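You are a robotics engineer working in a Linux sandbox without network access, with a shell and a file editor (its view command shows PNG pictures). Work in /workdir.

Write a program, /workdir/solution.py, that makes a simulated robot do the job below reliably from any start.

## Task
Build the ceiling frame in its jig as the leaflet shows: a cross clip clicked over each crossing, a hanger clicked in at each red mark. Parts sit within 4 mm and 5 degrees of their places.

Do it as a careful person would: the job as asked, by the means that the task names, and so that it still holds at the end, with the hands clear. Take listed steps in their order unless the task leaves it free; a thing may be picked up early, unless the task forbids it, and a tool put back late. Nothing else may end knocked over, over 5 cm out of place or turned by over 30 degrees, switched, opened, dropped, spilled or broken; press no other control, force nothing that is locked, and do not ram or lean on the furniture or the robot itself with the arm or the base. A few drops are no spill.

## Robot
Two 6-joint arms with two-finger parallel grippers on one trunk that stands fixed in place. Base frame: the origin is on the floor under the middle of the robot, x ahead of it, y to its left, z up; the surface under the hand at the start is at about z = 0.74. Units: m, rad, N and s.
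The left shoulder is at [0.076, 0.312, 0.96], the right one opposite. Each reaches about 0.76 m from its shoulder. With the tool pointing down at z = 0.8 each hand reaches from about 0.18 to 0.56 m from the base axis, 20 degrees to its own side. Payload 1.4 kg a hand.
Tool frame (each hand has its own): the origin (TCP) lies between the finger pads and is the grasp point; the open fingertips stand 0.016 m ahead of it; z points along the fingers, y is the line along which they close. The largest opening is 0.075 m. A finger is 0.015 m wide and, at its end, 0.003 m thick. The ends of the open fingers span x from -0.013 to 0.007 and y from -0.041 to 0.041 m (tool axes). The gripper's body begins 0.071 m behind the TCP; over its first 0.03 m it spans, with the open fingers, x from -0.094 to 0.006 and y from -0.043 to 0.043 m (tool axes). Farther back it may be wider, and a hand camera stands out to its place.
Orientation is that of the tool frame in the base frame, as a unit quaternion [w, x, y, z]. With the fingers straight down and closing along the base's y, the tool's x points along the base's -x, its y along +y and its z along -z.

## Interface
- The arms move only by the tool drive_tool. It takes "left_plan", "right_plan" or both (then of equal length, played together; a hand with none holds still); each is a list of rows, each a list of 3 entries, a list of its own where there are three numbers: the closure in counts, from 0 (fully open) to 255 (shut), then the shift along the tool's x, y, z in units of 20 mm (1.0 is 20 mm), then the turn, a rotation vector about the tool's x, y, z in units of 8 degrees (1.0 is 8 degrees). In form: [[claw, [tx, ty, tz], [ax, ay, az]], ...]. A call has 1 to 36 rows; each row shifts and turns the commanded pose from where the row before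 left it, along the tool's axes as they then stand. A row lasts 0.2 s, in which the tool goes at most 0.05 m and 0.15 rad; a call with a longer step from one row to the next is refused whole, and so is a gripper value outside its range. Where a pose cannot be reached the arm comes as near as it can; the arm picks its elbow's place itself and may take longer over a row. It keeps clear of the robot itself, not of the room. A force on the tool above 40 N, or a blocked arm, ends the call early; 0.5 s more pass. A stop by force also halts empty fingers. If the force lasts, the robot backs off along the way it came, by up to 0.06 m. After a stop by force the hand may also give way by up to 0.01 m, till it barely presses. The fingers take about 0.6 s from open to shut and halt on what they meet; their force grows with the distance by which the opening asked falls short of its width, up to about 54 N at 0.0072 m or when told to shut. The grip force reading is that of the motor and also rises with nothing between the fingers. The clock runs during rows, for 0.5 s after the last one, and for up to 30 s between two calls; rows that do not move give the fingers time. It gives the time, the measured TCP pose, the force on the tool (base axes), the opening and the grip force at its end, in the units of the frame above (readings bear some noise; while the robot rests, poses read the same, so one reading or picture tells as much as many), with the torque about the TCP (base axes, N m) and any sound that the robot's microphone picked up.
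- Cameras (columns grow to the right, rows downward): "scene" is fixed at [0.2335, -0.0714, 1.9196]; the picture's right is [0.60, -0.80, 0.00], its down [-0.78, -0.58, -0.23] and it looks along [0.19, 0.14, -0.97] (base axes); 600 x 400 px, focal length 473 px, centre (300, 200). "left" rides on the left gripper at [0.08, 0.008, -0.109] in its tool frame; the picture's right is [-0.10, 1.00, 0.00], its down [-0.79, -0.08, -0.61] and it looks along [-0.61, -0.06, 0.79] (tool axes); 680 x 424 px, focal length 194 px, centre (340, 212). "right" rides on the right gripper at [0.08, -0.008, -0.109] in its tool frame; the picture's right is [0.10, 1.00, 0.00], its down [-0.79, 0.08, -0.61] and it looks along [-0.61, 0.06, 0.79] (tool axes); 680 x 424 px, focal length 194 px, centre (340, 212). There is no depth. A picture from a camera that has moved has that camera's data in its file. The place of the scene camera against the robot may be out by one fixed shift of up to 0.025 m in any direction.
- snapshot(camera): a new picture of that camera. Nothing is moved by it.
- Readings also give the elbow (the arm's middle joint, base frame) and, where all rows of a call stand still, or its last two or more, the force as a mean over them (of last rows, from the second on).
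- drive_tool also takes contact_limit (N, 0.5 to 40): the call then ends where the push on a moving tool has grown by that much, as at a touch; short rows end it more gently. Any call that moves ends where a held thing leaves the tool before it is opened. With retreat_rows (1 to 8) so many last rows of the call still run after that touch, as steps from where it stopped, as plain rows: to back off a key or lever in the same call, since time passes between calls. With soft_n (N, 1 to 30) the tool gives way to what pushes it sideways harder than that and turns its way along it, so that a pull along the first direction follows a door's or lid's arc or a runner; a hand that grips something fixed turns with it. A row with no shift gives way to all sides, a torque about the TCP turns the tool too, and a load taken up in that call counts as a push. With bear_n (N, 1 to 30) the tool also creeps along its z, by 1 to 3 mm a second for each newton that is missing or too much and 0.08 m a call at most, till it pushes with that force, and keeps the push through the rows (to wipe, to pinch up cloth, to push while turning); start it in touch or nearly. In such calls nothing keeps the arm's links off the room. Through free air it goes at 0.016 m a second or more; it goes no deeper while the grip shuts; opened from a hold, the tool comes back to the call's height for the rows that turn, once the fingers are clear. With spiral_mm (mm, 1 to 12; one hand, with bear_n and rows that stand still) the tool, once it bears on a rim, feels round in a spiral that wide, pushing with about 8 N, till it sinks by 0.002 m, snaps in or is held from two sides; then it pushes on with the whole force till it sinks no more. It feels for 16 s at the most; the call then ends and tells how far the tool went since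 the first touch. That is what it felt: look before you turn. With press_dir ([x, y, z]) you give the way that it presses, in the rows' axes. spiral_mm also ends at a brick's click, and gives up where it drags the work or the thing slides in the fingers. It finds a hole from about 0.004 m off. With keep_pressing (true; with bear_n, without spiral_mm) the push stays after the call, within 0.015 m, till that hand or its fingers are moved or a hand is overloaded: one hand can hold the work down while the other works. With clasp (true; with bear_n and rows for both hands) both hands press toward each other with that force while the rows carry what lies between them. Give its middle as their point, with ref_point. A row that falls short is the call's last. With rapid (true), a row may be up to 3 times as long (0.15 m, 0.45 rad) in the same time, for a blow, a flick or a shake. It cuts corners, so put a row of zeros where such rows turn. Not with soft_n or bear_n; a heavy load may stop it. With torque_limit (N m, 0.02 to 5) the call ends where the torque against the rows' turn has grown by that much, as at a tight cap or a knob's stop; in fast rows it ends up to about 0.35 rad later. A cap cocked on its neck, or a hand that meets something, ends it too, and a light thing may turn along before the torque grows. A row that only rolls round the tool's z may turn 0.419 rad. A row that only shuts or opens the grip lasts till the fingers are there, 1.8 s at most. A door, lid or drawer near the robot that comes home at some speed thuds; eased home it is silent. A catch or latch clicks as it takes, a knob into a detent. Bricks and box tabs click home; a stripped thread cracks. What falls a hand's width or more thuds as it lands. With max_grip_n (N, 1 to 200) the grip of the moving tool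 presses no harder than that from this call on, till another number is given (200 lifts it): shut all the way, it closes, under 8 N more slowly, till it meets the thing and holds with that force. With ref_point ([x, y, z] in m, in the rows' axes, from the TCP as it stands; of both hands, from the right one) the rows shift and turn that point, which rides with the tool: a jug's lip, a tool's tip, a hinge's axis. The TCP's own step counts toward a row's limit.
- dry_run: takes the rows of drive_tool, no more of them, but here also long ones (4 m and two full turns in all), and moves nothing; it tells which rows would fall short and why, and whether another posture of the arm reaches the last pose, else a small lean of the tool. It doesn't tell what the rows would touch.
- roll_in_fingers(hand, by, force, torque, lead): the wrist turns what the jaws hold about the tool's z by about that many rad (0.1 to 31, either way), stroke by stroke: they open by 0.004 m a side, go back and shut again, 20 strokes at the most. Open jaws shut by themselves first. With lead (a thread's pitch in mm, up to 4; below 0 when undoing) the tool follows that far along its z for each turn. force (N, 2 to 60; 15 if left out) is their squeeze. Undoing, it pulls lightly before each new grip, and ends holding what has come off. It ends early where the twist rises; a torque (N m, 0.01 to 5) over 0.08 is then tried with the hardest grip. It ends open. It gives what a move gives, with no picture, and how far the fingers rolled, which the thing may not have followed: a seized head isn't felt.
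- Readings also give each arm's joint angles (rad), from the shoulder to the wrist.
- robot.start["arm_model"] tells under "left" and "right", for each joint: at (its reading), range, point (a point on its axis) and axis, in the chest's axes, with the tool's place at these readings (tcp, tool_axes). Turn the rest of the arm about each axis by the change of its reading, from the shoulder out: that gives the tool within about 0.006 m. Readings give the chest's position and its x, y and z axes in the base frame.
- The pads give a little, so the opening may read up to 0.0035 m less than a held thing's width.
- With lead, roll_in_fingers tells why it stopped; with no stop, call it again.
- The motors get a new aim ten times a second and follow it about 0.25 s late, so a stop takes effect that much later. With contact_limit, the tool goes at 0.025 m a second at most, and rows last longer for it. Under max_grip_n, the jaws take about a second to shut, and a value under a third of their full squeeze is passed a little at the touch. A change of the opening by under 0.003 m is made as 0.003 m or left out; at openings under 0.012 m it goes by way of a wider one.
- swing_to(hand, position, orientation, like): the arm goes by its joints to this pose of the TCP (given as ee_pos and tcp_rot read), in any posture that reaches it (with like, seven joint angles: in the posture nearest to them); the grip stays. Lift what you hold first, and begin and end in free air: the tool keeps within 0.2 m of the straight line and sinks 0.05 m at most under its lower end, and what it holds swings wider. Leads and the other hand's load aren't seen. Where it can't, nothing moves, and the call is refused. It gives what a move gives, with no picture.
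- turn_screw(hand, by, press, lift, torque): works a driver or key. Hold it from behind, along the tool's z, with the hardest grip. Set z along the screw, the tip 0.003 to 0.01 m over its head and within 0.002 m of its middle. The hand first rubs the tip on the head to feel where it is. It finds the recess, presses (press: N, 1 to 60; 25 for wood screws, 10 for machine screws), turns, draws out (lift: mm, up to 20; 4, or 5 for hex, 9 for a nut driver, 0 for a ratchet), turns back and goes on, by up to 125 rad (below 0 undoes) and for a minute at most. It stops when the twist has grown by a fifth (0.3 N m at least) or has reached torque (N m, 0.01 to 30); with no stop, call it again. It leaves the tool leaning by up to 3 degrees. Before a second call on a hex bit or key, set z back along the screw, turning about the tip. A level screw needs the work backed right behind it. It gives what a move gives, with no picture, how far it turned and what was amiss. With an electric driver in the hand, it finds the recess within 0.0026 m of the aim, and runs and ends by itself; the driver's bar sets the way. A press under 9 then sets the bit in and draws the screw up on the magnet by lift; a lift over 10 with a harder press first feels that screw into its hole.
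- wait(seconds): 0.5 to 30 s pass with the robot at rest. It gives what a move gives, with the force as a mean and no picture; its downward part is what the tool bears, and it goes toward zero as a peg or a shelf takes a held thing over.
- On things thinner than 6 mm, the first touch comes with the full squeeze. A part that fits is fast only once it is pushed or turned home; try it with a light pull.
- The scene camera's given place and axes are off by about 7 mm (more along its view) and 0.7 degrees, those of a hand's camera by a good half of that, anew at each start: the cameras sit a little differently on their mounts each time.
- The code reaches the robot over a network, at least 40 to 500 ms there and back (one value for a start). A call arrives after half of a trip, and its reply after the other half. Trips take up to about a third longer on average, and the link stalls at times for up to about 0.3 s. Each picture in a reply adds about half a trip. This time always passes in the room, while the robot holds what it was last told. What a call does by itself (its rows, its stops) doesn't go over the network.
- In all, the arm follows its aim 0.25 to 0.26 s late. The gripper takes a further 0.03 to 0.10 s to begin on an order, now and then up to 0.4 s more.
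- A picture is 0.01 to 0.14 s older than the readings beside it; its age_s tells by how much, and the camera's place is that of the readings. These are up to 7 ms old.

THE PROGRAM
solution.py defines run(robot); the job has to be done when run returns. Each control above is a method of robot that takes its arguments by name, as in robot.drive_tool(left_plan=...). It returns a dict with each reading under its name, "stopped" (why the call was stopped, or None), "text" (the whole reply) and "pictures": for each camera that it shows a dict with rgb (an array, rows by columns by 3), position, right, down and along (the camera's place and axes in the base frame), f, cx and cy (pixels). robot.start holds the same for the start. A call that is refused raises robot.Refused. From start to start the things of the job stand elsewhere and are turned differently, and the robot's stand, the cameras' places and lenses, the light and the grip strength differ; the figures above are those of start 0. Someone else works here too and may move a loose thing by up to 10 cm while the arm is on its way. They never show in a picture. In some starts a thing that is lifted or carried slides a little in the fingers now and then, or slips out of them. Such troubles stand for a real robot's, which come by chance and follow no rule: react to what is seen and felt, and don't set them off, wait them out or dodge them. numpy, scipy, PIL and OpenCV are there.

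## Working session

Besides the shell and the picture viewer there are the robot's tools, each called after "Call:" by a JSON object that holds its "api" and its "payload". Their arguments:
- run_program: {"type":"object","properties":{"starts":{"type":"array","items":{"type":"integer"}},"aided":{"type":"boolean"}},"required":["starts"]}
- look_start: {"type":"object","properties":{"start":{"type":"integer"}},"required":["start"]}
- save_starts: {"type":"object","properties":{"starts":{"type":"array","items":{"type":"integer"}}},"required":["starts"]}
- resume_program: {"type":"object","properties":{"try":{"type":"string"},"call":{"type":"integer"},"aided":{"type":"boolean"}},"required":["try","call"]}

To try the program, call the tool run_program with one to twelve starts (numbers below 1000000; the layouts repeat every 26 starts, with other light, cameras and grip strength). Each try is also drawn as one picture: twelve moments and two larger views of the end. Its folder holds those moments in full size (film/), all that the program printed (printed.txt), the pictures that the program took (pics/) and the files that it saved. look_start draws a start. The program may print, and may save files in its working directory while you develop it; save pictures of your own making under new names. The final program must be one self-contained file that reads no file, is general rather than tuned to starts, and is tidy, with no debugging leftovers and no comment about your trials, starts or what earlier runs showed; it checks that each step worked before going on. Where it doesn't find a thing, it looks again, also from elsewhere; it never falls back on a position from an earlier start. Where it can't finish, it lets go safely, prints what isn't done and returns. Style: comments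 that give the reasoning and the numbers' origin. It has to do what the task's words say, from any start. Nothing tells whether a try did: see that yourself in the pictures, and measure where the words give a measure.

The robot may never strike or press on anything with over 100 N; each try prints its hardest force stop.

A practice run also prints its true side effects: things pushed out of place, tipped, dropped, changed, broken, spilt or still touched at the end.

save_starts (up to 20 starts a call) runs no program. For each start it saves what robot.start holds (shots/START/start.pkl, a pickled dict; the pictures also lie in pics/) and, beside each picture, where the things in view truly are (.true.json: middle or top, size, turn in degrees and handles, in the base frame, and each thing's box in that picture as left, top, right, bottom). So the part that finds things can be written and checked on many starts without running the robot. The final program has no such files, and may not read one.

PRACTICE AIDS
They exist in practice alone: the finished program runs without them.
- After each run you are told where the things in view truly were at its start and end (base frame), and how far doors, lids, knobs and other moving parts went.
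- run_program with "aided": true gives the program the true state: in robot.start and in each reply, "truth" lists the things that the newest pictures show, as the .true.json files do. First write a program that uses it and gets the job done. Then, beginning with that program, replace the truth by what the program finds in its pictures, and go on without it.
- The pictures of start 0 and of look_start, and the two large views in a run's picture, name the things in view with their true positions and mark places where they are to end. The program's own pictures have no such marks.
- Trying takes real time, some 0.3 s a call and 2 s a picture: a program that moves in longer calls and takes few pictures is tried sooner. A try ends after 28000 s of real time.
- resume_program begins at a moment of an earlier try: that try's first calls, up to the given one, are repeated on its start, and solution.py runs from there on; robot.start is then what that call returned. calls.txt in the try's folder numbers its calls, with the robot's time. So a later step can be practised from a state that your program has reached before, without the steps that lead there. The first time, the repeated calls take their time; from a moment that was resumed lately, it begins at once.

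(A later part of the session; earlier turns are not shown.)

```bash
cd /workdir && cat src/h_job.py
```

```text
# ---------------------------------------------------------------------------------------------
# The job
# ---------------------------------------------------------------------------------------------

# The rows of Job.pass_rim: share of the reach, depth under the rim (mm), share of the dip, share
# of the twist, push downward and push sideways (N).
SWEEP = np.array([
    (-1, -3, 1, 0, 0, 0), (-1, 0, 1, 0, 1, 0), (-1, 2, 1, 0, 2, 0), (-1, 3, 1, 0, 2, 0), (-1, 3, 1, 0, 2, 0),
    (-0.5, 3, 1, 0, 2, 0.2), (0, 3, 1, 0, 2, 0.4), (0.3, 3, 1, 0, 2, 0.7), (0.7, 4, 1, 0, 2, 0.7),
    (0.7, 4, 1, 0, 2, 0.7), (0.3, 5, 0.6, 1, 2, 0.7), (0.3, 5, 0.3, 1, 2, 0.5), (0, 6, 0, -1, 2, 0.2),
    (0, 6, 0, -1, 2, 0), (0, 6, 0, 1, 2, 0), (0, 6, 0, 1, 2, 0), (0, 6, 0, -0.5, 2, 0), (0, 6, 0, 0, 2, 0)])
# Where each hand looks from at first: azimuth from its shoulder (outward is positive), reach,
# height, lean and turn of the tool. The first views show the jig, the others the table around it.
SURVEY = [(-40, 0.30, 0.93, 0, 0), (-40, 0.34, 0.90, 0, -60), (-45, 0.44, 0.90, 15, 25), (-20, 0.48, 0.92, 20, 0),
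          (5, 0.48, 0.92, 10, 30), (-15, 0.46, 0.92, 0, 90), (5, 0.36, 0.92, 0, 90), (30, 0.40, 0.92, 0, 70),
          (40, 0.34, 0.92, 0, 20), (-5, 0.30, 0.93, 0, 0)]
STOCK = {LONGS: 2, SHORTS: 3, CLIPS: 6, HANGERS: 4}   # long ones first: a short one looks like half of one
GOOD = 0.6                        # a fit that scores less is not trusted


class Lost(Trouble):
    """A part is not where it was."""

    def __init__(self, part):
        super().__init__(f"a {part.kind.shape.name} is not where it was")
        self.part = part


def misfit(T, seat):
    """How far a part is from a seat, sideways and in height (m), and in angle (rad)."""
    off = min((gap(T, seat @ turn) for turn in (np.eye(4), HALF_TURN)), key=lambda d: norm(d[3:]))
    return norm(off[:2]), abs(off[2]), norm(off[3:])


class Job:
    def __init__(self, robot):
        self.link = Link(robot)
        self.arms = [Arm(self.link, hand) for hand in ("left", "right")]
        self.arm = None           # the arm at work; the other one is parked
        self.jig = self.leaflet = None
        self.parts = []
        self.held = None          # the part in the hand
        self.grasp = None         # the tool's pose in that part's frame
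        self.grip = None          # the index of that grasp as it was planned

    def bodies(self, *without):
        fixed = [(TRUNK, TRUNK_POSE), (JIG, self.jig), (LEAFLET, self.leaflet)]
        return [b for b in fixed if b[1] is not None] + [p.body for p in self.parts if p not in without]

    # -- moving about --

    def use(self, arm):
        if self.arm not in (None, arm):
            self.park()
        self.arm = arm

    def park(self):
        self.travel(pose((0.24, 0.48 * self.arm.side, 0.97), tool_axes(45 * self.arm.side)))

    def travel(self, goal, run_up=False):
        """Takes the hand, with what it holds, to a tool pose."""
        arm = self.arm
        load = None if self.held is None else carry(inv(self.grasp), self.held.kind.shape.points[::4])
        if norm(gap(goal, arm.tool)[:3]) > 0.1:
            arm.trim = np.eye(4)
        path = find_route(arm, arm.backward(goal), self.bodies(self.held), load)
        if path is None:
            raise Trouble("no free way for the hand")
        arm.follow(path, run_up=run_up)

    # -- seeing --

    def calibrate_camera(self):
        """The fingers' outline tells how the camera sits on its hand."""
        arm = self.arm
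        pic = Picture(self.link.snapshot(arm.hand), np.eye(4), arm.mount, arm.opening)
        doubt = levered(spread((2.5, 2.5, 4.5), 0.25, arm.mount[:3, :3]), -arm.mount[:3, 3])
        match = locate(pic, Fingers(arm.opening), np.eye(4), doubt, tries=4000)
        if match.score > 0.75:
            arm.mount = inv(match.pose) @ arm.mount
        return match.score > 0.75

    def observe(self):
        """A picture. If it shows enough of the jig, that corrects its pose and the arm's model."""
        arm = self.arm
        pic = arm.look()
        if self.held is not None:
            self.held.pose = pic.tool @ inv(self.grasp)
        if self.jig is None:
            match = find_jig(pic)
            if match.score < 0.7:
                return pic
            self.jig = pose((*match.pose[:2, 3], TABLE), about(2, rotvec(match.pose[:3, :3])[2]))
        match = locate(pic, JIG, self.jig, pic.doubt(self.jig), [p.body for p in self.parts],
                       1000 if len(arm.sightings) > 3 else 6000)
        if match.score > 0.65 and match.seen > 0.06 and match.odd < 8:
            pic.tool_doubt = levered(match.covariance, pic.tool[:3, 3] - match.pose[:3, 3])
            pic.tool = self.jig @ inv(match.pose) @ pic.tool
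            arm.learn(pic.tool, pic.tool_doubt)
            pic.sighted = True
        return pic

    def sight_held(self, pic, *slips):
        """Fits the held part. The pads fix it across them; along them it may have slipped by so
        many mm and degrees. If the fit is poor, it is tried again for a larger slip."""
        part, matches = self.held, []
        if self.arm.opening < 4 * MM:
            raise Lost(part)
        expected = pic.tool @ inv(self.grasp)
        skew = 0.7 if part.kind.square[self.grip] else 6
        for mm, degrees in (*slips, (12, 15)):
            doubt = spread((mm, 0.5 + mm / 20, mm), (skew + degrees / 10, degrees, skew + degrees / 10), pic.tool[:3, :3])
            doubt = levered(doubt, expected[:3, 3] - carry(pic.tool, PAD[None])[0]) + spread(0.1, 0.05)
            matches.append(locate(pic, part.kind.shape, expected, doubt, self.bodies(part), 1000 + 500 * round(mm)))
            if matches[-1].score > 0.72:
                break
        match = max(matches, key=lambda m: m.score - 0.02 * matches.index(m))
        if match.score > 0.5:
            self.grasp = inv(match.pose) @ pic.tool
        part.pose = pic.tool @ inv(self.grasp)
        return match.score > 0.5

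    def sight_part(self, pic, part, moved_mm, turned_deg):
        """Fits a part that lies near its known pose. False if it shows to be gone, None if too
        little of its place can be seen."""
        T, flat = part.pose, any(abs(part.pose[2, 2] - rest[2, 2]) < 1e-3 for rest in part.kind.rests)
        tilt = 0.3 if flat else 2
        doubt = pic.doubt(T) + spread((moved_mm, moved_mm, 0.7 if flat else 1.5), (tilt, tilt, turned_deg))
        match = locate(pic, part.kind.shape, T, doubt, self.bodies(part), 300 + 200 * round(moved_mm), 2)
        if match.score > GOOD and match.seen > 0.1:
            part.pose = match.pose
            return True
        return False if match.seen > 0.2 else None

    def look_at(self, point, count):
        """Pictures of a spot from 0.25 m, each from another side."""
        R = tool_axes(RNG.uniform(-180, 180, 400), RNG.uniform(0, 40, 400))
        views = pose(point, R) @ pose((-0.035, 0, -0.14))
        costs = [hold_costs(arm, views, 0.12, 0, self.bodies()) + 0.3 * (arm is not self.arm) for arm in self.arms]
        k = int(np.argmin([np.sort(cost)[10] for cost in costs]))
        self.use(self.arms[k])
        self.arm.set_opening(0.075)
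        pictures, cost = [], costs[k]
        while len(pictures) < count and np.isfinite(cost).any():
            view = views[cost.argmin()]
            self.travel(view)
            pictures.append(self.observe())
            cost += 2 * np.exp(-(norm(gap(views, view)[:, 3:]) / 0.7) ** 2)
        return pictures

    def survey(self, jitter):
        """Looks the table over with both hands, and adds the parts that are not yet known."""
        pictures = []
        for arm in self.arms[::-1]:
            self.use(arm)
            arm.set_opening(0.075)
            calibrated, taken = bool(arm.sightings) or self.calibrate_camera(), []
            for view in SURVEY + RNG.uniform(-1, 1, (len(SURVEY), 5)) * (10, 0.02, 0.01, 0, 20) * jitter:
                azimuth, reach, height, pitch, turn = view
                p = arm.foot + about(2, azimuth * arm.side * DEG)[:, 0] * reach
                self.travel(pose((p[0], p[1], height), tool_axes((azimuth + turn) * arm.side, pitch)))
                calibrated = calibrated or self.calibrate_camera()
                taken.append((arm.read_joints, self.observe()))
            for joints, pic in taken:
                if not pic.sighted:
                    pic.tool, pic.tool_doubt = arm.predict(joints)[0], arm.doubt(joints)
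                pictures.append(pic)
        if self.jig is None:
            raise Trouble("the jig was not found")
        self.leaflet = find_leaflet(pictures, self.jig)
        for kind, count in STOCK.items():
            count -= sum(part.kind is kind for part in self.parts)
            lo, hi = self.jig[:2, 3] + [(-0.17, -0.8), (0.48, 0.8)]
            rests = kind.rests[:1] if kind is CLIPS and not jitter else kind.rests
            found = search(pictures, kind.shape, rests, count, lo, hi, self.bodies()) if count else []
            self.parts += [Part(kind, T) for T in found]

    def find_again(self, part):
        """Searches for a part that was moved or has fallen: close by first, and then farther off."""
        self.parts.remove(part)
        spot, pictures = carry(part.pose, part.kind.shape.middle[None])[0], []
        spot[2] = TABLE + 0.02
        for radius, offsets in ((0.05, [(0, 0)]), (0.13, []), (0.2, [(0, 0.13), (0, -0.13), (0.08, 0), (-0.08, 0)])):
            for offset in offsets:
                pictures += self.look_at(spot + (*offset, 0), 3 if not pictures else 1)
            found = search(pictures, part.kind.shape, part.kind.rests, 1, spot[:2] - radius, spot[:2] + radius,
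                           self.bodies(), tipping=True, least=0.72 if radius < 0.1 else 0.62)
            if found:
                part.pose, part.seat = found[0], None
                self.parts.append(part)
                return

    # -- handling --

    def best_opening(self, tool, width):
        """The opening that leaves most room between a part and its neighbours."""
        openings = np.minimum(width + np.array([24, 20, 16, 12, 8]) * MM, 0.075)
        q = np.tile(self.arm.backward(backed(tool, 3 * MM)), (len(openings), 1))
        return openings[np.argmax(np.round(hand_room(self.arm, q, openings, self.bodies()) / MM))]

    def check_around(self, part):
        """Looks at a part from close by, and at the loose parts around it."""
        pic = self.observe()
        if not self.sight_part(pic, part, 5, 4):
            raise Lost(part)
        for other in self.parts:
            near = other.kind.shape.distance(carry(inv(other.pose), pic.tool[None, :3, 3]))[0] < 0.13
            if near and other is not part and other.seat is None and self.sight_part(pic, other, 2, 2) is False:
                raise Lost(other)

    def pick(self, part, grip):
        arm, kind = self.arm, part.kind
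        grasp, width, depth = kind.grasps[grip], kind.widths[grip], kind.depths[grip]
        arm.set_opening(self.best_opening(part.pose @ grasp, width))
        self.travel(backed(part.pose @ grasp, depth + 25 * MM), run_up=True)
        self.check_around(part)
        if np.isinf(hold_costs(arm, (part.pose @ grasp)[None], width, depth, self.bodies(part), 0.4)).all():
            raise Trouble("no room for the planned grip")
        for k in range(2):
            arm.settle(backed(part.pose @ grasp, depth + 3 * MM), 1.5 * MM)
            if not k and not self.sight_part(self.observe(), part, 1.5, 1.5):
                raise Lost(part)
            if norm(gap(backed(part.pose @ grasp, depth + 3 * MM), arm.tool)[:2]) < 1.5 * MM:
                break
        if arm.arrive(part.pose @ grasp) < 5 * MM:
            arm.set_opening(0)
        if not -4 * MM < arm.opening - width < 4 * MM + 10 * MM * (not kind.square[grip]) and not (
                not kind.square[grip] and -9 * MM < arm.opening - width < 0) or arm.claw < 255:
            arm.set_opening(self.best_opening(arm.tool, width))
            arm.line(backed(arm.tool, depth + 15 * MM))
            raise Trouble("the fingers did not close on the part")
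        self.held, self.grasp, self.grip = part, inv(part.pose) @ arm.tool, grip
        self.link.snapped = False
        arm.line(raised(arm.tool, LIFT))
        self.sight_held(self.observe(), (2, 3))

    def release(self):
        arm, part = self.arm, self.held
        part.pose = arm.tool @ inv(self.grasp)
        opening, self.held = self.best_opening(arm.tool, arm.opening), None
        arm.set_opening(opening)
        arm.line(backed(arm.tool, part.kind.depths[self.grip] + 20 * MM))

    def height_over(self, place):
        return (self.arm.tool @ inv(self.grasp))[2, 3] - place[2, 3]

    def press(self, place, force):
        """Holds the part at a pose and pushes it straight down with this force."""
        arm = self.arm
        aims = arm.bearing(place @ self.grasp, inv(self.grasp)[:3, 3], -force * UP)
        arm.play(arm.paced(np.linspace(arm.aim, aims, 9), 0.006 + 0.0005 * force))

    def put_down(self, place):
        part = self.held
        self.travel(raised(place @ self.grasp, 20 * MM), run_up=True)
        self.sight_held(self.observe(), (3, 4))
        if not within_limits(self.arm.backward(place @ self.grasp), 0):
            raise Trouble("the part has slipped in the fingers")
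        self.arm.settle(raised(place @ self.grasp, 8 * MM), 2 * MM, 1)
        self.press(place, 1.5)
        self.press(self.arm.tool @ inv(self.grasp), 0)
        self.release()
        part.pose = place
        if self.sight_part(self.observe(), part, 3, 3) is False:
            raise Lost(part)

    def rake(self, part):
        """Draws a part nearer under the shut fingertips."""
        plan = plan_rake(self.arms, part, self.bodies(part))
        if plan is None:
            raise Trouble(f"a {part.kind.shape.name} is out of reach")
        arm, tool, pull = plan
        self.use(arm)
        arm.set_opening(0.075)
        self.travel(backed(raised(tool, 25 * MM), 30 * MM), run_up=True)
        before = part.pose
        self.check_around(part)
        tool = pose(np.subtract(*(carry(T, part.kind.shape.middle[None])[0] for T in (part.pose, before)))) @ tool
        arm.set_opening(0)
        arm.settle(raised(tool, 12 * MM), 2 * MM)
        shares = np.r_[0, 0, np.linspace(0, 1, math.ceil(norm(pull) / 0.006)), 1]
        aims = arm.bearing(pose(np.outer(shares, pull)) @ tool, FINGERTIP, -2.5 * UP + pull / norm(pull))
        arm.play(np.r_[arm.paced(np.linspace(arm.aim, aims[0], 9), 0.006), aims])
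        arm.line(backed(raised(pose(pull) @ tool, 40 * MM), 10 * MM), 0.012)
        part.pose = pose(pull) @ part.pose
        self.find_again(part)

    # -- fitting --

    def seat_now(self, pic, seat):
        """A clip's or hanger's seat as the channels under it lie: they have some play in the jig."""
        shift = np.zeros(3)
        for part in self.parts:
            if self.held.kind.snaps and part.seat is not None and not part.kind.snaps and abs(
                    (inv(part.seat) @ seat)[1, 3]) < 0.02:
                if self.sight_part(pic, part, 1, 0.4) is False or misfit(part.pose, part.seat)[1] > 3.5 * MM:
                    part.pose = part.seat
                moved = (part.pose @ inv(part.seat) @ seat - seat)[:3, 3] * (1, 1, 0)
                across = part.seat[:3, 1]
                shift += across * (moved @ across) if self.held.kind is CLIPS else moved
        return pose(np.clip(shift, -3 * MM, 3 * MM)) @ seat

    def line_up(self, seat, height):
        """Brings the held part over its seat by sight. Gives the seat as it was last seen."""
        corners = self.held.kind.shape.points[self.held.kind.shape.points[:, 2] < 2 * MM]
        for k in range(4):
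            pic = self.observe()
            if not self.sight_held(pic, (1.5, 2) if k else (5, 5)) and k:
                raise Trouble("the held part can't be made out")
            now = self.seat_now(pic, seat)
            place = raised(now, height)
            off = np.abs((carry(place, corners) - carry(self.held.pose, corners)) * (1, 1, 0.5)).max()
            log(f"  aim {np.round(gap(self.held.pose, place) / np.repeat([MM, DEG], 3), 1)} worst {off / MM:.1f} seat {np.round(gap(now, seat)[:2] / MM, 1)}")  #DEV
            if off < 2 * MM or k == 3:
                return now
            if not within_limits(self.arm.backward(place @ self.grasp), 0.2):
                raise Trouble("the part has slipped in the fingers")
            self.arm.settle(place @ self.grasp, 1.5 * MM)

    def pass_rim(self, seat, rim, attempt):
        """Works the part past a place where it has less play than the hand's aim is good for.

        It comes down off-centre with one edge dipped, so that this edge is sure to be inside,
        and slides over under a light push until the edge meets the wall and the rest drops in.
        Then it is levelled and twisted a little to and fro. Each attempt takes another corner."""
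        arm, (height, reach, dip) = self.arm, rim
        size = (self.held.kind.shape.hi - self.held.kind.shape.lo)[:2]
        lead = np.array([(1, 1), (-1, -1), (1, -1), (-1, 1)][attempt % 4]) * (reach > 0)
        tilt = (lead * dip / size)[::-1] * (-1, 1)
        over, depth, tilted, twist, down, side = SWEEP.T
        moves = np.c_[np.outer(over, lead * reach), np.maximum(height - depth * MM, 0), np.outer(tilted, tilt),
                      twist * min(1.5 * DEG, 6 * MM / size[0])]
        force = np.outer(down, -UP) + np.outer(side, seat[:3, :2] @ lead)
        aims = arm.bearing(seat @ nudge(np.eye(4), moves) @ self.grasp, inv(self.grasp)[:3, 3], force)
        arm.play(np.r_[arm.paced(np.linspace(arm.aim, aims[0], 9), 0.008), aims])
        status(self, seat, f"rim {height / MM:.0f}")  #DEV
        return self.height_over(seat) < height - 2.5 * MM

    def push_home(self, seat):
        """Presses the part down, and if it snaps in, harder and harder until that is heard.
        Resting on a rim it would be twisted out of the fingers, so it is first seen to be down."""
        self.press(seat, 3)
        status(self, seat, "light")  #DEV
        if not self.link.snapped:
            self.sight_held(self.observe(), (1.5, 3))
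            side, height, angle = misfit(self.held.pose, seat)
            log("   seen", np.round(gap(self.held.pose, seat) / np.repeat([MM, DEG], 3), 1))  #DEV
            if side > 3.5 * MM or height > 2.5 * MM or angle > (5 if self.held.kind.snaps else 2) * DEG:
                return False
        for force in (8, 13, 18, 23, 28, 33) if self.held.kind.snaps else ():
            if not self.link.snapped:
                self.press(seat, force)
                status(self, seat, f"F {force}")  #DEV
        self.press(seat, 0.5)
        return self.link.snapped or not self.held.kind.snaps

    def insert(self, seat):
        part, rims = self.held, self.held.kind.rims
        height = rims[0][0] + 8 * MM
        self.travel(raised(seat @ self.grasp, height + 4 * MM), run_up=True)
        for attempt in range(5):
            now = self.line_up(seat, height)
            mark(self, "aimed")  #DEV
            if all(self.pass_rim(now, rim, attempt) or rim is rims[-1] for rim in rims) and self.push_home(now):
                self.release()
                part.seat = part.pose = seat
                if not part.kind.snaps:
                    self.inspect(self.observe(), part)
                return
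            self.arm.line(raised(now, height) @ self.grasp, run_up=True)
        raise Trouble(f"a {part.kind.shape.name} does not go in")

    def inspect(self, pic, part):
        """Whether a part shows to be in its seat; one that is out of it counts as loose again."""
        seen = self.sight_part(pic, part, 2, 1)
        if seen is False:
            raise Lost(part)
        side, height, angle = misfit(part.pose, part.seat)
        log("   inspect", part.kind.shape.name, seen, round(side / MM, 1), round(height / MM, 1), round(angle / DEG, 1))  #DEV
        if side > 4 * MM or height > 3 * MM or angle > 4 * DEG:
            part.seat = None

    # -- the whole job --

    def open_seats(self):
        """The first step of the leaflet that is not finished: its kind and its empty seats."""
        for kind, seats in STEPS:
            empty = [self.jig @ S for S in seats if not any(
                p.seat is not None and p.kind is kind and misfit(p.seat, self.jig @ S)[0] < 0.01 for p in self.parts)]
            if empty:
                return kind, empty
        return None, []

    def advance(self, kind, seats, may_seat):
        """Takes one part of this kind to a seat, or a stage nearer to one."""
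        loose = [part for part in self.parts if part.kind is kind and part.seat is None]
        if not loose:
            return self.survey(jitter=1)
        plan = Plan(self.arms, self.jig, kind, seats, self.bodies(*loose))
        if self.held is None:
            # What lies on the jig goes first, as it may be in the way of the others.
            loose = [part for part in loose if (np.abs((inv(self.jig) @ part.pose)[:2, 3]) < JIG.hi[:2]).all()] or loose
            plan.bodies = self.bodies()
            choice = plan.choose(loose, self.bodies)
            if choice is None:
                self.target = min(loose, key=lambda p: p.misses + min(norm(p.pose[:3, 3] - a.foot) for a in self.arms))
                return self.rake(self.target)
            self.target, arm, grip = choice
            self.use(arm)
            self.pick(self.target, grip)
            log("picked", kind.shape.name, arm.hand, f"lean {lean(arm.tool) / DEG:.0f}", arm.opening, np.round(gap(self.grasp, kind.grasps[grip]) / np.repeat([MM, DEG], 3), 1))  #DEV
        plan.bodies = self.bodies(self.held)
        found = plan.destination(self.arm, self.grasp, self.grip, may_seat)
        if found is None:
            raise Trouble("no place for the held part")
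        place, final = found
        return self.insert(place) if final else self.put_down(place)

    def recover(self, trouble):
        """Gets the hand clear after a trouble, and looks for what is lost."""
        part, lost = self.held, getattr(trouble, "part", None)
        if part is not None and self.arm.opening < 4 * MM:
            part.pose, self.held, lost = self.arm.tool @ inv(self.grasp), None, part
        elif part is not None and self.link.snapped:
            seat = min(self.open_seats()[1], key=lambda S: misfit(self.arm.tool @ inv(self.grasp), S)[0])
            self.release()
            part.seat = part.pose = seat
        self.arm.line(raised(self.arm.tool, 40 * MM))
        if lost is not None:
            self.find_again(lost)

    def build(self):
        trouble, in_a_row = None, 0
        for _ in range(90):
            try:
                if trouble is not None:
                    last, trouble = trouble, None
                    self.recover(last)
                if self.jig is None:
                    self.survey(jitter=in_a_row)
                    mark(self, "surveyed")  #DEV
                kind, seats = self.open_seats()
                if not seats:
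                    return
                self.advance(kind, seats, may_seat=self.held is None or not in_a_row)
                mark(self, "advanced")  #DEV
                in_a_row = 0
            except Trouble as caught:
                print("Trouble:", caught)
                trouble, in_a_row = caught, in_a_row + 1
                if getattr(self, "target", None):
                    self.target.misses += 1
                if in_a_row > 8:
                    return


def run(robot):
    job = Job(robot)
    job.build()
    job.park()
```

```bash
cd /workdir && cat dev/hooks.py dev/view.py dev/x7.py dev/t_det.py dev/t_plan.py dev/util.py dev/t_sv.py dev/modelba.py; ls runs; free -m
```

```text
# ================= development hooks =================
import os as _os, sys as _sys, pickle as _pk, time as _time, json as _json, traceback as _tb, resource as _res
np.set_printoptions(precision=2,suppress=True,linewidth=170)
_START=int(_os.getcwd().split('start')[-1].split('_')[0].split('-')[0]) if 'start' in _os.getcwd() else -1
_KINDS={'s':SHORTS,'l':LONGS,'c':CLIPS,'h':HANGERS}
_LOG=open('dev.txt','w'); _print=print
def log(*a): _print(*a,file=_LOG,flush=True)
def print(*a,**k): log('>>> [%d]'%(SPY.n if SPY else 0),*a); _print(*a,flush=True)
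class Spy:
    def __init__(s,robot,n0=0):
        s.r=robot; s.start=robot.start; s.n=n0; s.f=open('log.pkl','wb'); s.t0=_time.time(); s.last=robot.start; s.wait_=0; s.truth=None
    def rec(s,*a): _pk.dump(a,s.f); s.f.flush()
    def __getattr__(s,name):
        fn=getattr(s.r,name)
        def call(**kw):
            t=_time.time(); o=fn(**kw); s.n+=1; s.wait_+=_time.time()-t
            if name!='snapshot': s.last=o
            s.truth=o.get('truth') or s.truth
            s.rec('call',s.n,name,kw,{k:v for k,v in o.items() if k!='pictures'})
            if name!='snapshot':
                extra=[l for l in o.get('text','').split('\n') if not l.startswith(('t:','left_','right_','chest','left joints','right joints','truth','stops so far'))]
                if extra: log('   [%d]'%s.n,' | '.join(extra)[:250])
            return o
        return call
SPY=None
_look=Arm.look
def _look2(self):
    pic=_look(self); pic.id=SPY.n
    SPY.rec('pic',pic.id,self.hand,cv2.imencode('.png',pic.rgb)[1],pic.tool,pic.mount,pic.opening,self.read_joints); del pic.rgb; return pic
Arm.look=_look2
_locate=locate
def locate(pic,shape,expected,doubt,others=(),*a,**k):
    m=_locate(pic,shape,expected,doubt,others,*a,**k); who=_sys._getframe(1).f_code.co_name
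    if SPY and hasattr(pic,'id') and who not in('find_jig','verify','<listcomp>'):
        SPY.rec('fit',pic.id,shape.name,pic.tool,expected,doubt,[(s.name,T) for s,T in others],m.pose,m.score,m.seen,m.odd,who)
        e=gap(m.pose,expected)
        if m.seen: log('      #%d %s %s sc %.2f seen %.2f odd %.1f'%(pic.id,who,shape.name,m.score,m.seen,m.odd),np.round(e[:3]*1000,1),np.round(e[3:]/DEG,1))
    return m
def mark(job,tag):
    st=dict(n=SPY.n,jig=job.jig,leaflet=job.leaflet,parts=[dict(p.__dict__,kind=p.kind.shape.name[0]) for p in job.parts],grasp=job.grasp,grip=job.grip,arm=job.arms.index(job.arm),
            held=job.parts.index(job.held) if job.held else None,arms=[{k:v for k,v in a.__dict__.items() if k!='link'} for a in job.arms])
    _pk.dump(st,open('ck%d.pkl'%SPY.n,'wb'))
    log('== call %d t %.0f real %.0f (calls %.0f cpu %.0f, %d MB): %s, seated %d/%d'%(SPY.n,SPY.last['t'],_time.time()-SPY.t0,SPY.wait_,_time.process_time(),_res.getrusage(0).ru_maxrss/1024,tag,sum(p.seat is not None for p in job.parts),len(job.parts)))
def restore(job,path):
    st=_pk.load(open(path,'rb')); job.jig,job.leaflet,job.grasp,job.grip=st['jig'],st['leaflet'],st['grasp'],st['grip']; job.parts=[]; job.arm=job.arms[st['arm']]
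    for d in st['parts']:
        p=Part(_KINDS[d['kind']],d['pose']); p.__dict__.update(d,kind=p.kind); job.parts.append(p)
    job.held=None if st['held'] is None else job.parts[st['held']]
    for a,d in zip(job.arms,st['arms']): a.__dict__.update(d)
    SPY.n=st['n']
_Job=Job; CK=[None]
def Job(robot):
    global SPY
    SPY=Spy(robot); job=_Job(SPY)
    if CK[0]: restore(job,'/workdir/runs/'+CK[0])
    return job
def status(job,seat,tag):
    a=job.arm; T=a.tool@inv(job.grasp); e=gap(T,seat); F=np.array(a.reading('force')); M=np.array(a.reading('torque'))+np.cross(a.tool[:3,3]-T[:3,3],[0,0,F[2]])
    log('  ',tag,'[%d]'%SPY.n,np.round(e[:3]*1000,1),np.round(e[3:]/DEG,1),'F',F,'M',np.round(M,2),a.opening); return e
_run=run
def run(robot):
    try: _run(robot)
    except BaseException: log(_tb.format_exc()); raise
# view.py run id[:zoom] ...   overlays of logged fits
from util import *
import glob
SH={s.name:s for s in(JIG,SHORT,LONG,CLIP,HANGER,LEAFLET,TRUNK)}
FOC={}
def load(run):
    for h in("left","right"):
        g=sorted(glob.glob("/workdir/runs/%s*/pics/*_%s.json"%(run,h)))
        if g: j=json.load(open(g[0])); FOC[h]=j.get("f",j.get("focal_px",194.))
    f=open(glob.glob('/workdir/runs/%s*/log.pkl'%run)[0],'rb');L=[]
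    while True:
        try: L.append(pickle.load(f))
        except Exception: return L
def mkpic(r):
    p=Picture(dict(rgb=cv2.imdecode(r[3],1),f=FOC.get(r[2],194.),cx=340.,cy=212.),r[4],r[5],r[6]); p.hand=r[2]; p.q=r[7]; p.n=r[1]; return p
def render(L,n,scale,crop=None,raw=False):
    pic=mkpic([r for r in L if r[0]=='pic' and r[1]==n][0]); o=cv2.resize(pic.rgb,None,fx=scale,fy=scale,interpolation=cv2.INTER_CUBIC); txt=str(n)
    for r in L:
        if r[0]=='fit' and r[1]==n and r[2] in SH and not raw:
            pic.tool=r[3]; sh=SH[r[2]]; T=r[7]; txt+=' %s %.2f'%(r[2][:4],r[8])
            P,D=visible_edges(pic,sh,T,[(SH[a],b) for a,b in r[6]])
            if len(P)==0: continue
            uv=pic.project(carry(T,P))[0]; q=pic.offsets(carry(T,P),D@T[:3,:3].T,1.0)[2]
            for u,g in zip((uv+.5)*scale-.5,q): cv2.circle(o,(int(u[0]*16),int(u[1]*16)),int(8+2*scale),(0,255,0) if g>.4 else (255,0,0),-1,cv2.LINE_AA,4)
    o=o[::-1,::-1]
    if crop: o=o[int(crop[1]*scale):int(crop[3]*scale),int(crop[0]*scale):int(crop[2]*scale)]
    return label(o,txt)
if __name__=='__main__':
    L=load(sys.argv[1]); tiles=[]; A=sys.argv[2:]; cols=1 if len(A)==1 else 2 if len(A)<=6 else 3; W=1500//cols if cols==1 else 1800//cols
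    for a in A:
        n,*c=a.split(':'); raw=n.endswith('r'); n=int(n.rstrip('r'))
        crop=None if not c else (220,150,460,330) if c[0]=='z' else [int(v) for v in c[0].split(',')]
        tiles.append(render(L,n,W/(crop[2]-crop[0] if crop else 680),crop,raw))
    sheet(tiles,cols)
def truth_near(p):
    t=min(SPY.truth,key=lambda t:norm(np.array(t['centre'])-p[:3])); return t['name'],t['centre'],t['yaw'],t['tilt']
def touch(job,arm,pitch,roll):
    job.use(arm); arm.set_opening(0.03)
    T=pose(job.jig[:3,3]+(0.06,0.03*arm.side,0),tool_axes(-30*arm.side,pitch)@about(2,roll*DEG))
    low=(hand_balls(T[None],.03)[0,:,2]-HAND_RADII); k=low.argmin(); T=raised(T,TABLE+PLATE*MM-low.min())
    job.travel(raised(T,.03),run_up=True); job.observe()
    for d in (5,-5,-15,-25,-35):
        arm.line(raised(T,d*MM),.005); t=arm.tool; low=(hand_balls(t[None],.03)[0,:,2]-HAND_RADII)
        log('touch',pitch,roll,d,'lean %.1f'%(lean(t)/DEG),'tcp h %.1f'%((t[2,3]-TABLE)/MM-PLATE),'up in tool',t[2,:3].round(3).tolist(),'ball',low.argmin()-len(low),'%.1f'%((low.min()-TABLE)/MM-PLATE),arm.reading('force'))
        if (t[2,3]-T[2,3])/MM-d>12: break
    arm.line(raised(T,.03))
def _run(robot):
    job=Job(robot)
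    if _START in (18,22): STEPS[2:4]=[]
    if _START==5:
        job.survey(0); mark(job,'surveyed')
        for pitch,roll in((55,0),(70,0),(85,0),(80,90),(80,-90)):
            try: touch(job,job.arms[0],pitch,roll)
            except Trouble as t: log('touch failed',t)
        for kind in (CLIPS,CLIPS,CLIPS,HANGERS,SHORTS,CLIPS):
            p=max((p for p in job.parts if p.kind is kind and not p.misses),key=lambda p:min(norm(p.pose[:3,3]-a.foot) for a in job.arms)); p.misses=1
            pl=plan_rake(job.arms,p,job.bodies(p)); c=carry(p.pose,kind.shape.middle[None])[0]
            log('RAKE',truth_near(c),pl and (pl[0].hand,lean(pl[1])/DEG,pl[0].backward(pl[1]),pl[2]))
            try: job.rake(p)
            except Trouble as t: log('rake failed',t)
            c=carry(p.pose,kind.shape.middle[None])[0]; log('AFTER',c,truth_near(c)); mark(job,'raked')
        return
    job.build(); job.park()
from view import *
import sol
def survey_of(run):
    L=load(run); ck=pickle.load(open(sorted(glob.glob('/workdir/runs/%s/ck*.pkl'%run),key=lambda f:int(f.split('ck')[-1][:-4]))[0],'rb'))
    class R: start=pickle.load(open('/workdir/shots/0/start.pkl','rb'))
    arms={}
    for d in ck['arms']:
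        a=Arm(Link(R),d['hand']); a.__dict__.update(d); arms[a.hand]=a
    fits={r[1]:r for r in L if r[0]=='fit' and r[2]=='jig'}; pics=[]
    for r in L:
        if r[0]=='pic' and r[1]<=ck['n']:
            p=mkpic(r); a=arms[p.hand]; f=fits.get(r[1])
            if f and f[8]>.62 and f[9]>.15: p.tool=ck['jig']@inv(f[7])@f[3]; p.tool_doubt=spread(1,.3)
            else: p.tool=a.predict(p.q)[0]; p.tool_doubt=a.doubt(p.q)
            pics.append(p)
    return pics,ck['jig']
if __name__=='__main__':
  for run in sys.argv[1:]:
    pics,J=survey_of(run); start=int(run.split('start')[1]); M=J@inv(true_jig(start)); tp=true_parts(start)
    t0=time.time(); lf=find_leaflet(pics,J); print(run,len(pics),'leaflet',gap(lf@inv(LEAFLET_ON_FOOT),J),'%.1fs'%(time.time()-t0))
    bodies=[(JIG,J),(TRUNK,TRUNK_POSE),(LEAFLET,lf)]
    for kind,n,rests in((LONGS,2,1),(SHORTS,3,1),(CLIPS,6,1),(HANGERS,4,3)):
        t0=time.time(); F=search(pics,kind.shape,kind.rests[:rests],n,J[:2,3]+(-.17,-.75),J[:2,3]+(.45,.75),bodies)
        bodies+=[(kind.shape,T) for T in F]; mid=lambda T:carry(T,kind.shape.middle[None])[0]
        print(kind.shape.name,'%.1fs'%(time.time()-t0),'ERR',[round(min([norm(mid(T)-mid(M@p.pose))*1000 for T in F],default=999)) for p in tp if p.kind is kind])
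import time; t0=time.time()
from util import *
import sol
print('import %.1f'%(time.time()-t0),[len(k.grasps) for k in (SHORTS,LONGS,CLIPS,HANGERS)])
class R: start=pickle.load(open('/workdir/shots/0/start.pkl','rb'))
link=Link(R); arms=[Arm(link,h) for h in('left','right')]
for i in (map(int,sys.argv[1:]) if len(sys.argv)>1 else range(26)):
    J=true_jig(i); parts=true_parts(i); t0=time.time()
    fixed=[(JIG,J),(TRUNK,TRUNK_POSE),(LEAFLET,J@pose((0.28,0,0))@LEAFLET_ON_FOOT)]
    bw=lambda *ps: fixed+[p.body for p in parts if p not in ps]
    out=[]
    for kind,seats in STEPS:
        seats=[J@s for s in seats]; n=0
        while seats and n<14:
            n+=1; loose=[p for p in parts if p.kind is kind and p.seat is None]
            pl=Plan(arms,J,kind,seats,bw()); c=pl.choose(loose,bw) if loose else None
            if c is None and loose:
                p=min(loose,key=lambda p:min(norm(p.pose[:3,3]-a.foot) for a in arms)); r=plan_rake(arms,p,bw(p))
                if r: out.append('RAKE%s%d:%s%s'%(r[0].hand[0],lean(r[1])/DEG,np.round(p.pose[:2,3],2),np.round(r[2][:2],2))); p.pose=pose(r[2])@p.pose; continue
            if c is None:
                out.append('!!%s%s'%(kind.shape.name[:2],[np.round(p.pose[:2,3],2).tolist() for p in loose])); break
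            p,a,g=c; l0=lean(p.pose@kind.grasps[g])/DEG
            d=pl.destination(a,kind.grasps[g],g)
            if d is None: out.append('!!dest'); break
            T,final=d
            out.append('%s%s%d%s%s%d'%(kind.shape.name[0],a.hand[0].upper(),l0,'' if kind.square[g] else '*','>' if final else '~' if T[2,2]>.9 else '_',lean(T@kind.grasps[g])/DEG))
            p.pose=T
            if final: p.seat=T; seats=[s for s in seats if norm(s[:3,3]-T[:3,3])>.01]
    print(i,J[:2,3],len(parts),'%.0fs'%(time.time()-t0),len(out),' '.join(out),flush=True)
import sys,pickle,time,json; sys.path.insert(0,'/workdir/dev')
from sol import *
from PIL import Image
np.set_printoptions(precision=2,suppress=True,linewidth=170)
def q2R(q): return Rotation.from_quat([q[1],q[2],q[3],q[0]]).as_matrix()
def overlay(pic,bodies,scale=2,others=None):
    o=cv2.resize(pic.rgb,None,fx=scale,fy=scale,interpolation=cv2.INTER_CUBIC)
    for k,(sh,T) in enumerate(bodies):
        P,D=visible_edges(pic,sh,T,[b for j,b in enumerate(bodies) if j!=k and not isinstance(b[0],Fingers)])
        if len(P)==0: continue
        uv=pic.project(carry(T,P))[0]; q=pic.offsets(carry(T,P),D@T[:3,:3].T,1.0)[2]
        for u,g in zip((uv+.5)*scale-.5,q): cv2.circle(o,(int(u[0]*16),int(u[1]*16)),int(6*scale),(0,255,0) if g>.4 else (255,0,0),-1,cv2.LINE_AA,4)
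    return np.ascontiguousarray(o[::-1,::-1])
def sheet(tiles,cols,name='v/a.png'):
    H=max(t.shape[0] for t in tiles);W=max(t.shape[1] for t in tiles)
    M=np.zeros((H*((len(tiles)+cols-1)//cols),W*cols,3),np.uint8)
    for k,t in enumerate(tiles): M[k//cols*H:k//cols*H+t.shape[0],k%cols*W:k%cols*W+t.shape[1]]=t
    Image.fromarray(M).save('/workdir/'+name)
def label(t,s):
    t=np.ascontiguousarray(t); cv2.putText(t,s,(3,14),0,.45,(0,0,0),3); cv2.putText(t,s,(3,14),0,.45,(255,255,0),1); return t
def things(i):
    th={}
    for c in('scene','left','right'):
        for t in json.load(open(f'/workdir/shots/{i}/pics/000_{c}.true.json'))['things']: th[(t['name'],tuple(t['centre']))]=t
    return list(th.values())
KINDS={'s':SHORTS,'l':LONGS,'g':CLIPS,'c':HANGERS}
def truthpose(t):
    R=about(2,t['yaw']*DEG)
    if t['tilt']>45: R=R@about(1,t['tilt']*DEG)
    return pose(np.array(t['centre'])-R[:,2]*t['size'][2]/2,R)
def true_parts(i): return [Part(KINDS[t['name'][0]],truthpose(t)) for t in things(i%26) if t['name']!='leaflet']
def true_jig(i):
    o=pickle.load(open('/workdir/dev/jigs.pkl','rb')); p=o[i%26,'left'][2][:2,3]*.6+o[i%26,'right'][2][:2,3]*.4
    return pose((round((p[0]-.335)/.05)*.05+.335,round((p[1]-.025)/.05)*.05+.025,TABLE))
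from view import *
L=load(sys.argv[1]); P=[r for r in L if r[0]=='pic'][:int(sys.argv[2])]
fits={r[1]:r for r in L if r[0]=='fit' and r[2]=='jig'}
sheet([label(cv2.resize(cv2.imdecode(r[3],1)[::-1,::-1],None,fx=.7,fy=.7,interpolation=cv2.INTER_AREA),'%d %s %.2f %.2f'%(r[1],r[2],fits[r[1]][8],fits[r[1]][9])) for r in P],4)
from view import *
def clipseg(p):
    a,b,h,lx,li,ly,z0,ra,rb,rh=p
    return [((-a,b,h),(a,b,h)),((a,-b,h),(a,b,h)),((lx,ly,z0),(lx,ly,h-2)),((lx,-ly,z0),(lx,ly,z0)),((li,ly,z0),(li,ly,h-2)),((li,-ly,z0),(li,ly,z0)),
      ((-ra,rb,rh),(ra,rb,rh)),((ra,-rb,rh),(ra,rb,rh))]
def hangseg(p):
    a,b,h,z0,sa,sb,top=p
    return [e for lo,hi in(((-a,-b,z0),(a,b,h)),((-sa,-sb,h),(sa,sb,top))) for e in box_edges(lo,hi)]
name=sys.argv[1]; seg,p0,SHP={'clip':(clipseg,[25.5,17.5,30,26,24.8,18,0,15.8,3.2,30.3],CLIP),'hang':(hangseg,[16,18,21.2,0,7,6,105],HANGER)}[name]
p0=np.array(p0,float)
def segs(p):
    S=np.array(seg(p),float)*MM
    return np.concatenate([S*m for m in ((1,1,1),(-1,1,1),(1,-1,1),(-1,-1,1))]) if name=='clip' else S
N=[max(1,round(norm(b-a)/.002)) for a,b in segs(p0)]
def pts(p):
    S=segs(p); return np.concatenate([a+np.outer((np.arange(n)+.5)/n,b-a) for (a,b),n in zip(S,N)]),np.concatenate([np.tile((b-a)/norm(b-a),(n,1)) for (a,b),n in zip(S,N)])
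obs=[]
for run in sys.argv[2:]:
    L=load(run); start=int(run.split('start')[1]); J0=true_jig(start); calls={r[1]:r for r in L if r[0]=='call'}; pics={r[1]:r for r in L if r[0]=='pic'}
    for r in L:
        if r[0]=='fit' and r[2]=='jig' and r[8]>.72 and r[9]>.15 and r[1]>10:
            tr=calls[r[1]][4]['truth']; tool=J0@inv(r[7])@r[3]; pic=None
            for t in tr:
                if name[:4] in t['name'] and norm(np.array(t['centre'])-(tool@pics[r[1]][5])[:3,3])<.26:
                    held=t['centre'][2]>.80
                    if name=='hang' and held: continue
                    if t['tilt']>5 and name=='clip': continue
                    if pic is None: pic=mkpic(pics[r[1]]); pic.tool=tool; pic.edge_distance=None
                    T=truthpose(t)
                    others=[(JIG,J0)]+[(KINDS[u['name'][0]].shape,truthpose(u)) for u in tr if u is not t and u['name']!='leaflet']
                    # visibility from the stock shape, slightly shrunk towards inside handled by eye test
                    P,D=pts(p0); Pv=P+(P-SHP.middle)*.0
                    if name=='clip': Pv=P*[1.03,1.03,1]+np.where(np.abs(P[:,:1])<.025,0,0); Pv=np.where((np.abs(np.abs(P[:,0])-.0248)<1e-5)[:,None],P,Pv)
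                    vis=pic.shows(carry(T,Pv),[(SHP,T),*others])
                    if vis.sum()>60: obs.append([pic,T,T.copy(),vis,spread(.6,(1.5,1.5,.5) if t['centre'][2]>.77 and name=='clip' else (.3,.3,.5)),held])
print(len(obs),sum(o[5] for o in obs))
p=p0.copy(); n=len(p)
for it,w in enumerate((2.5,2,1.5,1.5,1,1,1,1)):
    P,D=pts(p); dP=np.stack([(pts(p+.1*e)[0]-P)/.1 for e in np.eye(n)],-1); H=np.eye(n)/2**2; g=(p0-p)/2**2; back=[]; Q=np.zeros(len(P));C=np.zeros(len(P))
    for o in obs:
        pic,T0,T,vis,cov,held=o; arm=P[vis]@T[:3,:3].T
        off,tr,q,sl=pic.offsets(arm+T[:3,3],D[vis]@T[:3,:3].T,w); Q[vis]+=q; C[vis]+=1; tr=tr*.3
        A=np.c_[sl,np.cross(arm,sl)]; B=np.einsum('ni,nij->nj',sl@T[:3,:3],dP[vis]); pr=np.linalg.inv(cov)
        Haa=A.T@(A*tr[:,None])+pr; Hab=A.T@(B*tr[:,None]); ga=A.T@(tr*off)+pr@gap(T0,T); X=np.linalg.inv(Haa)
        H+=B.T@(B*tr[:,None])-Hab.T@X@Hab; g+=B.T@(tr*off)-Hab.T@X@ga; back.append((X,Hab,ga))
    dp=np.linalg.solve(H,g); p+=dp
    for o,(X,Hab,ga) in zip(obs,back): o[2]=nudge(o[2],X@(ga-Hab@dp))
    print(p,'q %.2f'%(Q.sum()/C.sum()))
k=np.r_[0,np.cumsum(N)]; print([round(Q[a:b].sum()/max(1,C[a:b].sum()),2) for a,b in zip(k,k[1:])][:len(seg(p))])
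E=np.array([gap(o[2],o[1]) for o in obs]); print('resid',E[:,:3].mean(0)*1000,E[:,:3].std(0)*1000)
003_start1
004_start7
005_start22
006_start7
007_start23
008_start23
009_start23
010_start23
011_start23
012_start23
013_start22
013_start7
014_start15
014_start18
014_start22
014_start3
015_start15
015_start18
015_start22
015_start5
               total        used        free      shared  buff/cache   available
Mem:            3984         254        3807          13          93        3729
Swap:              0           0           0
```

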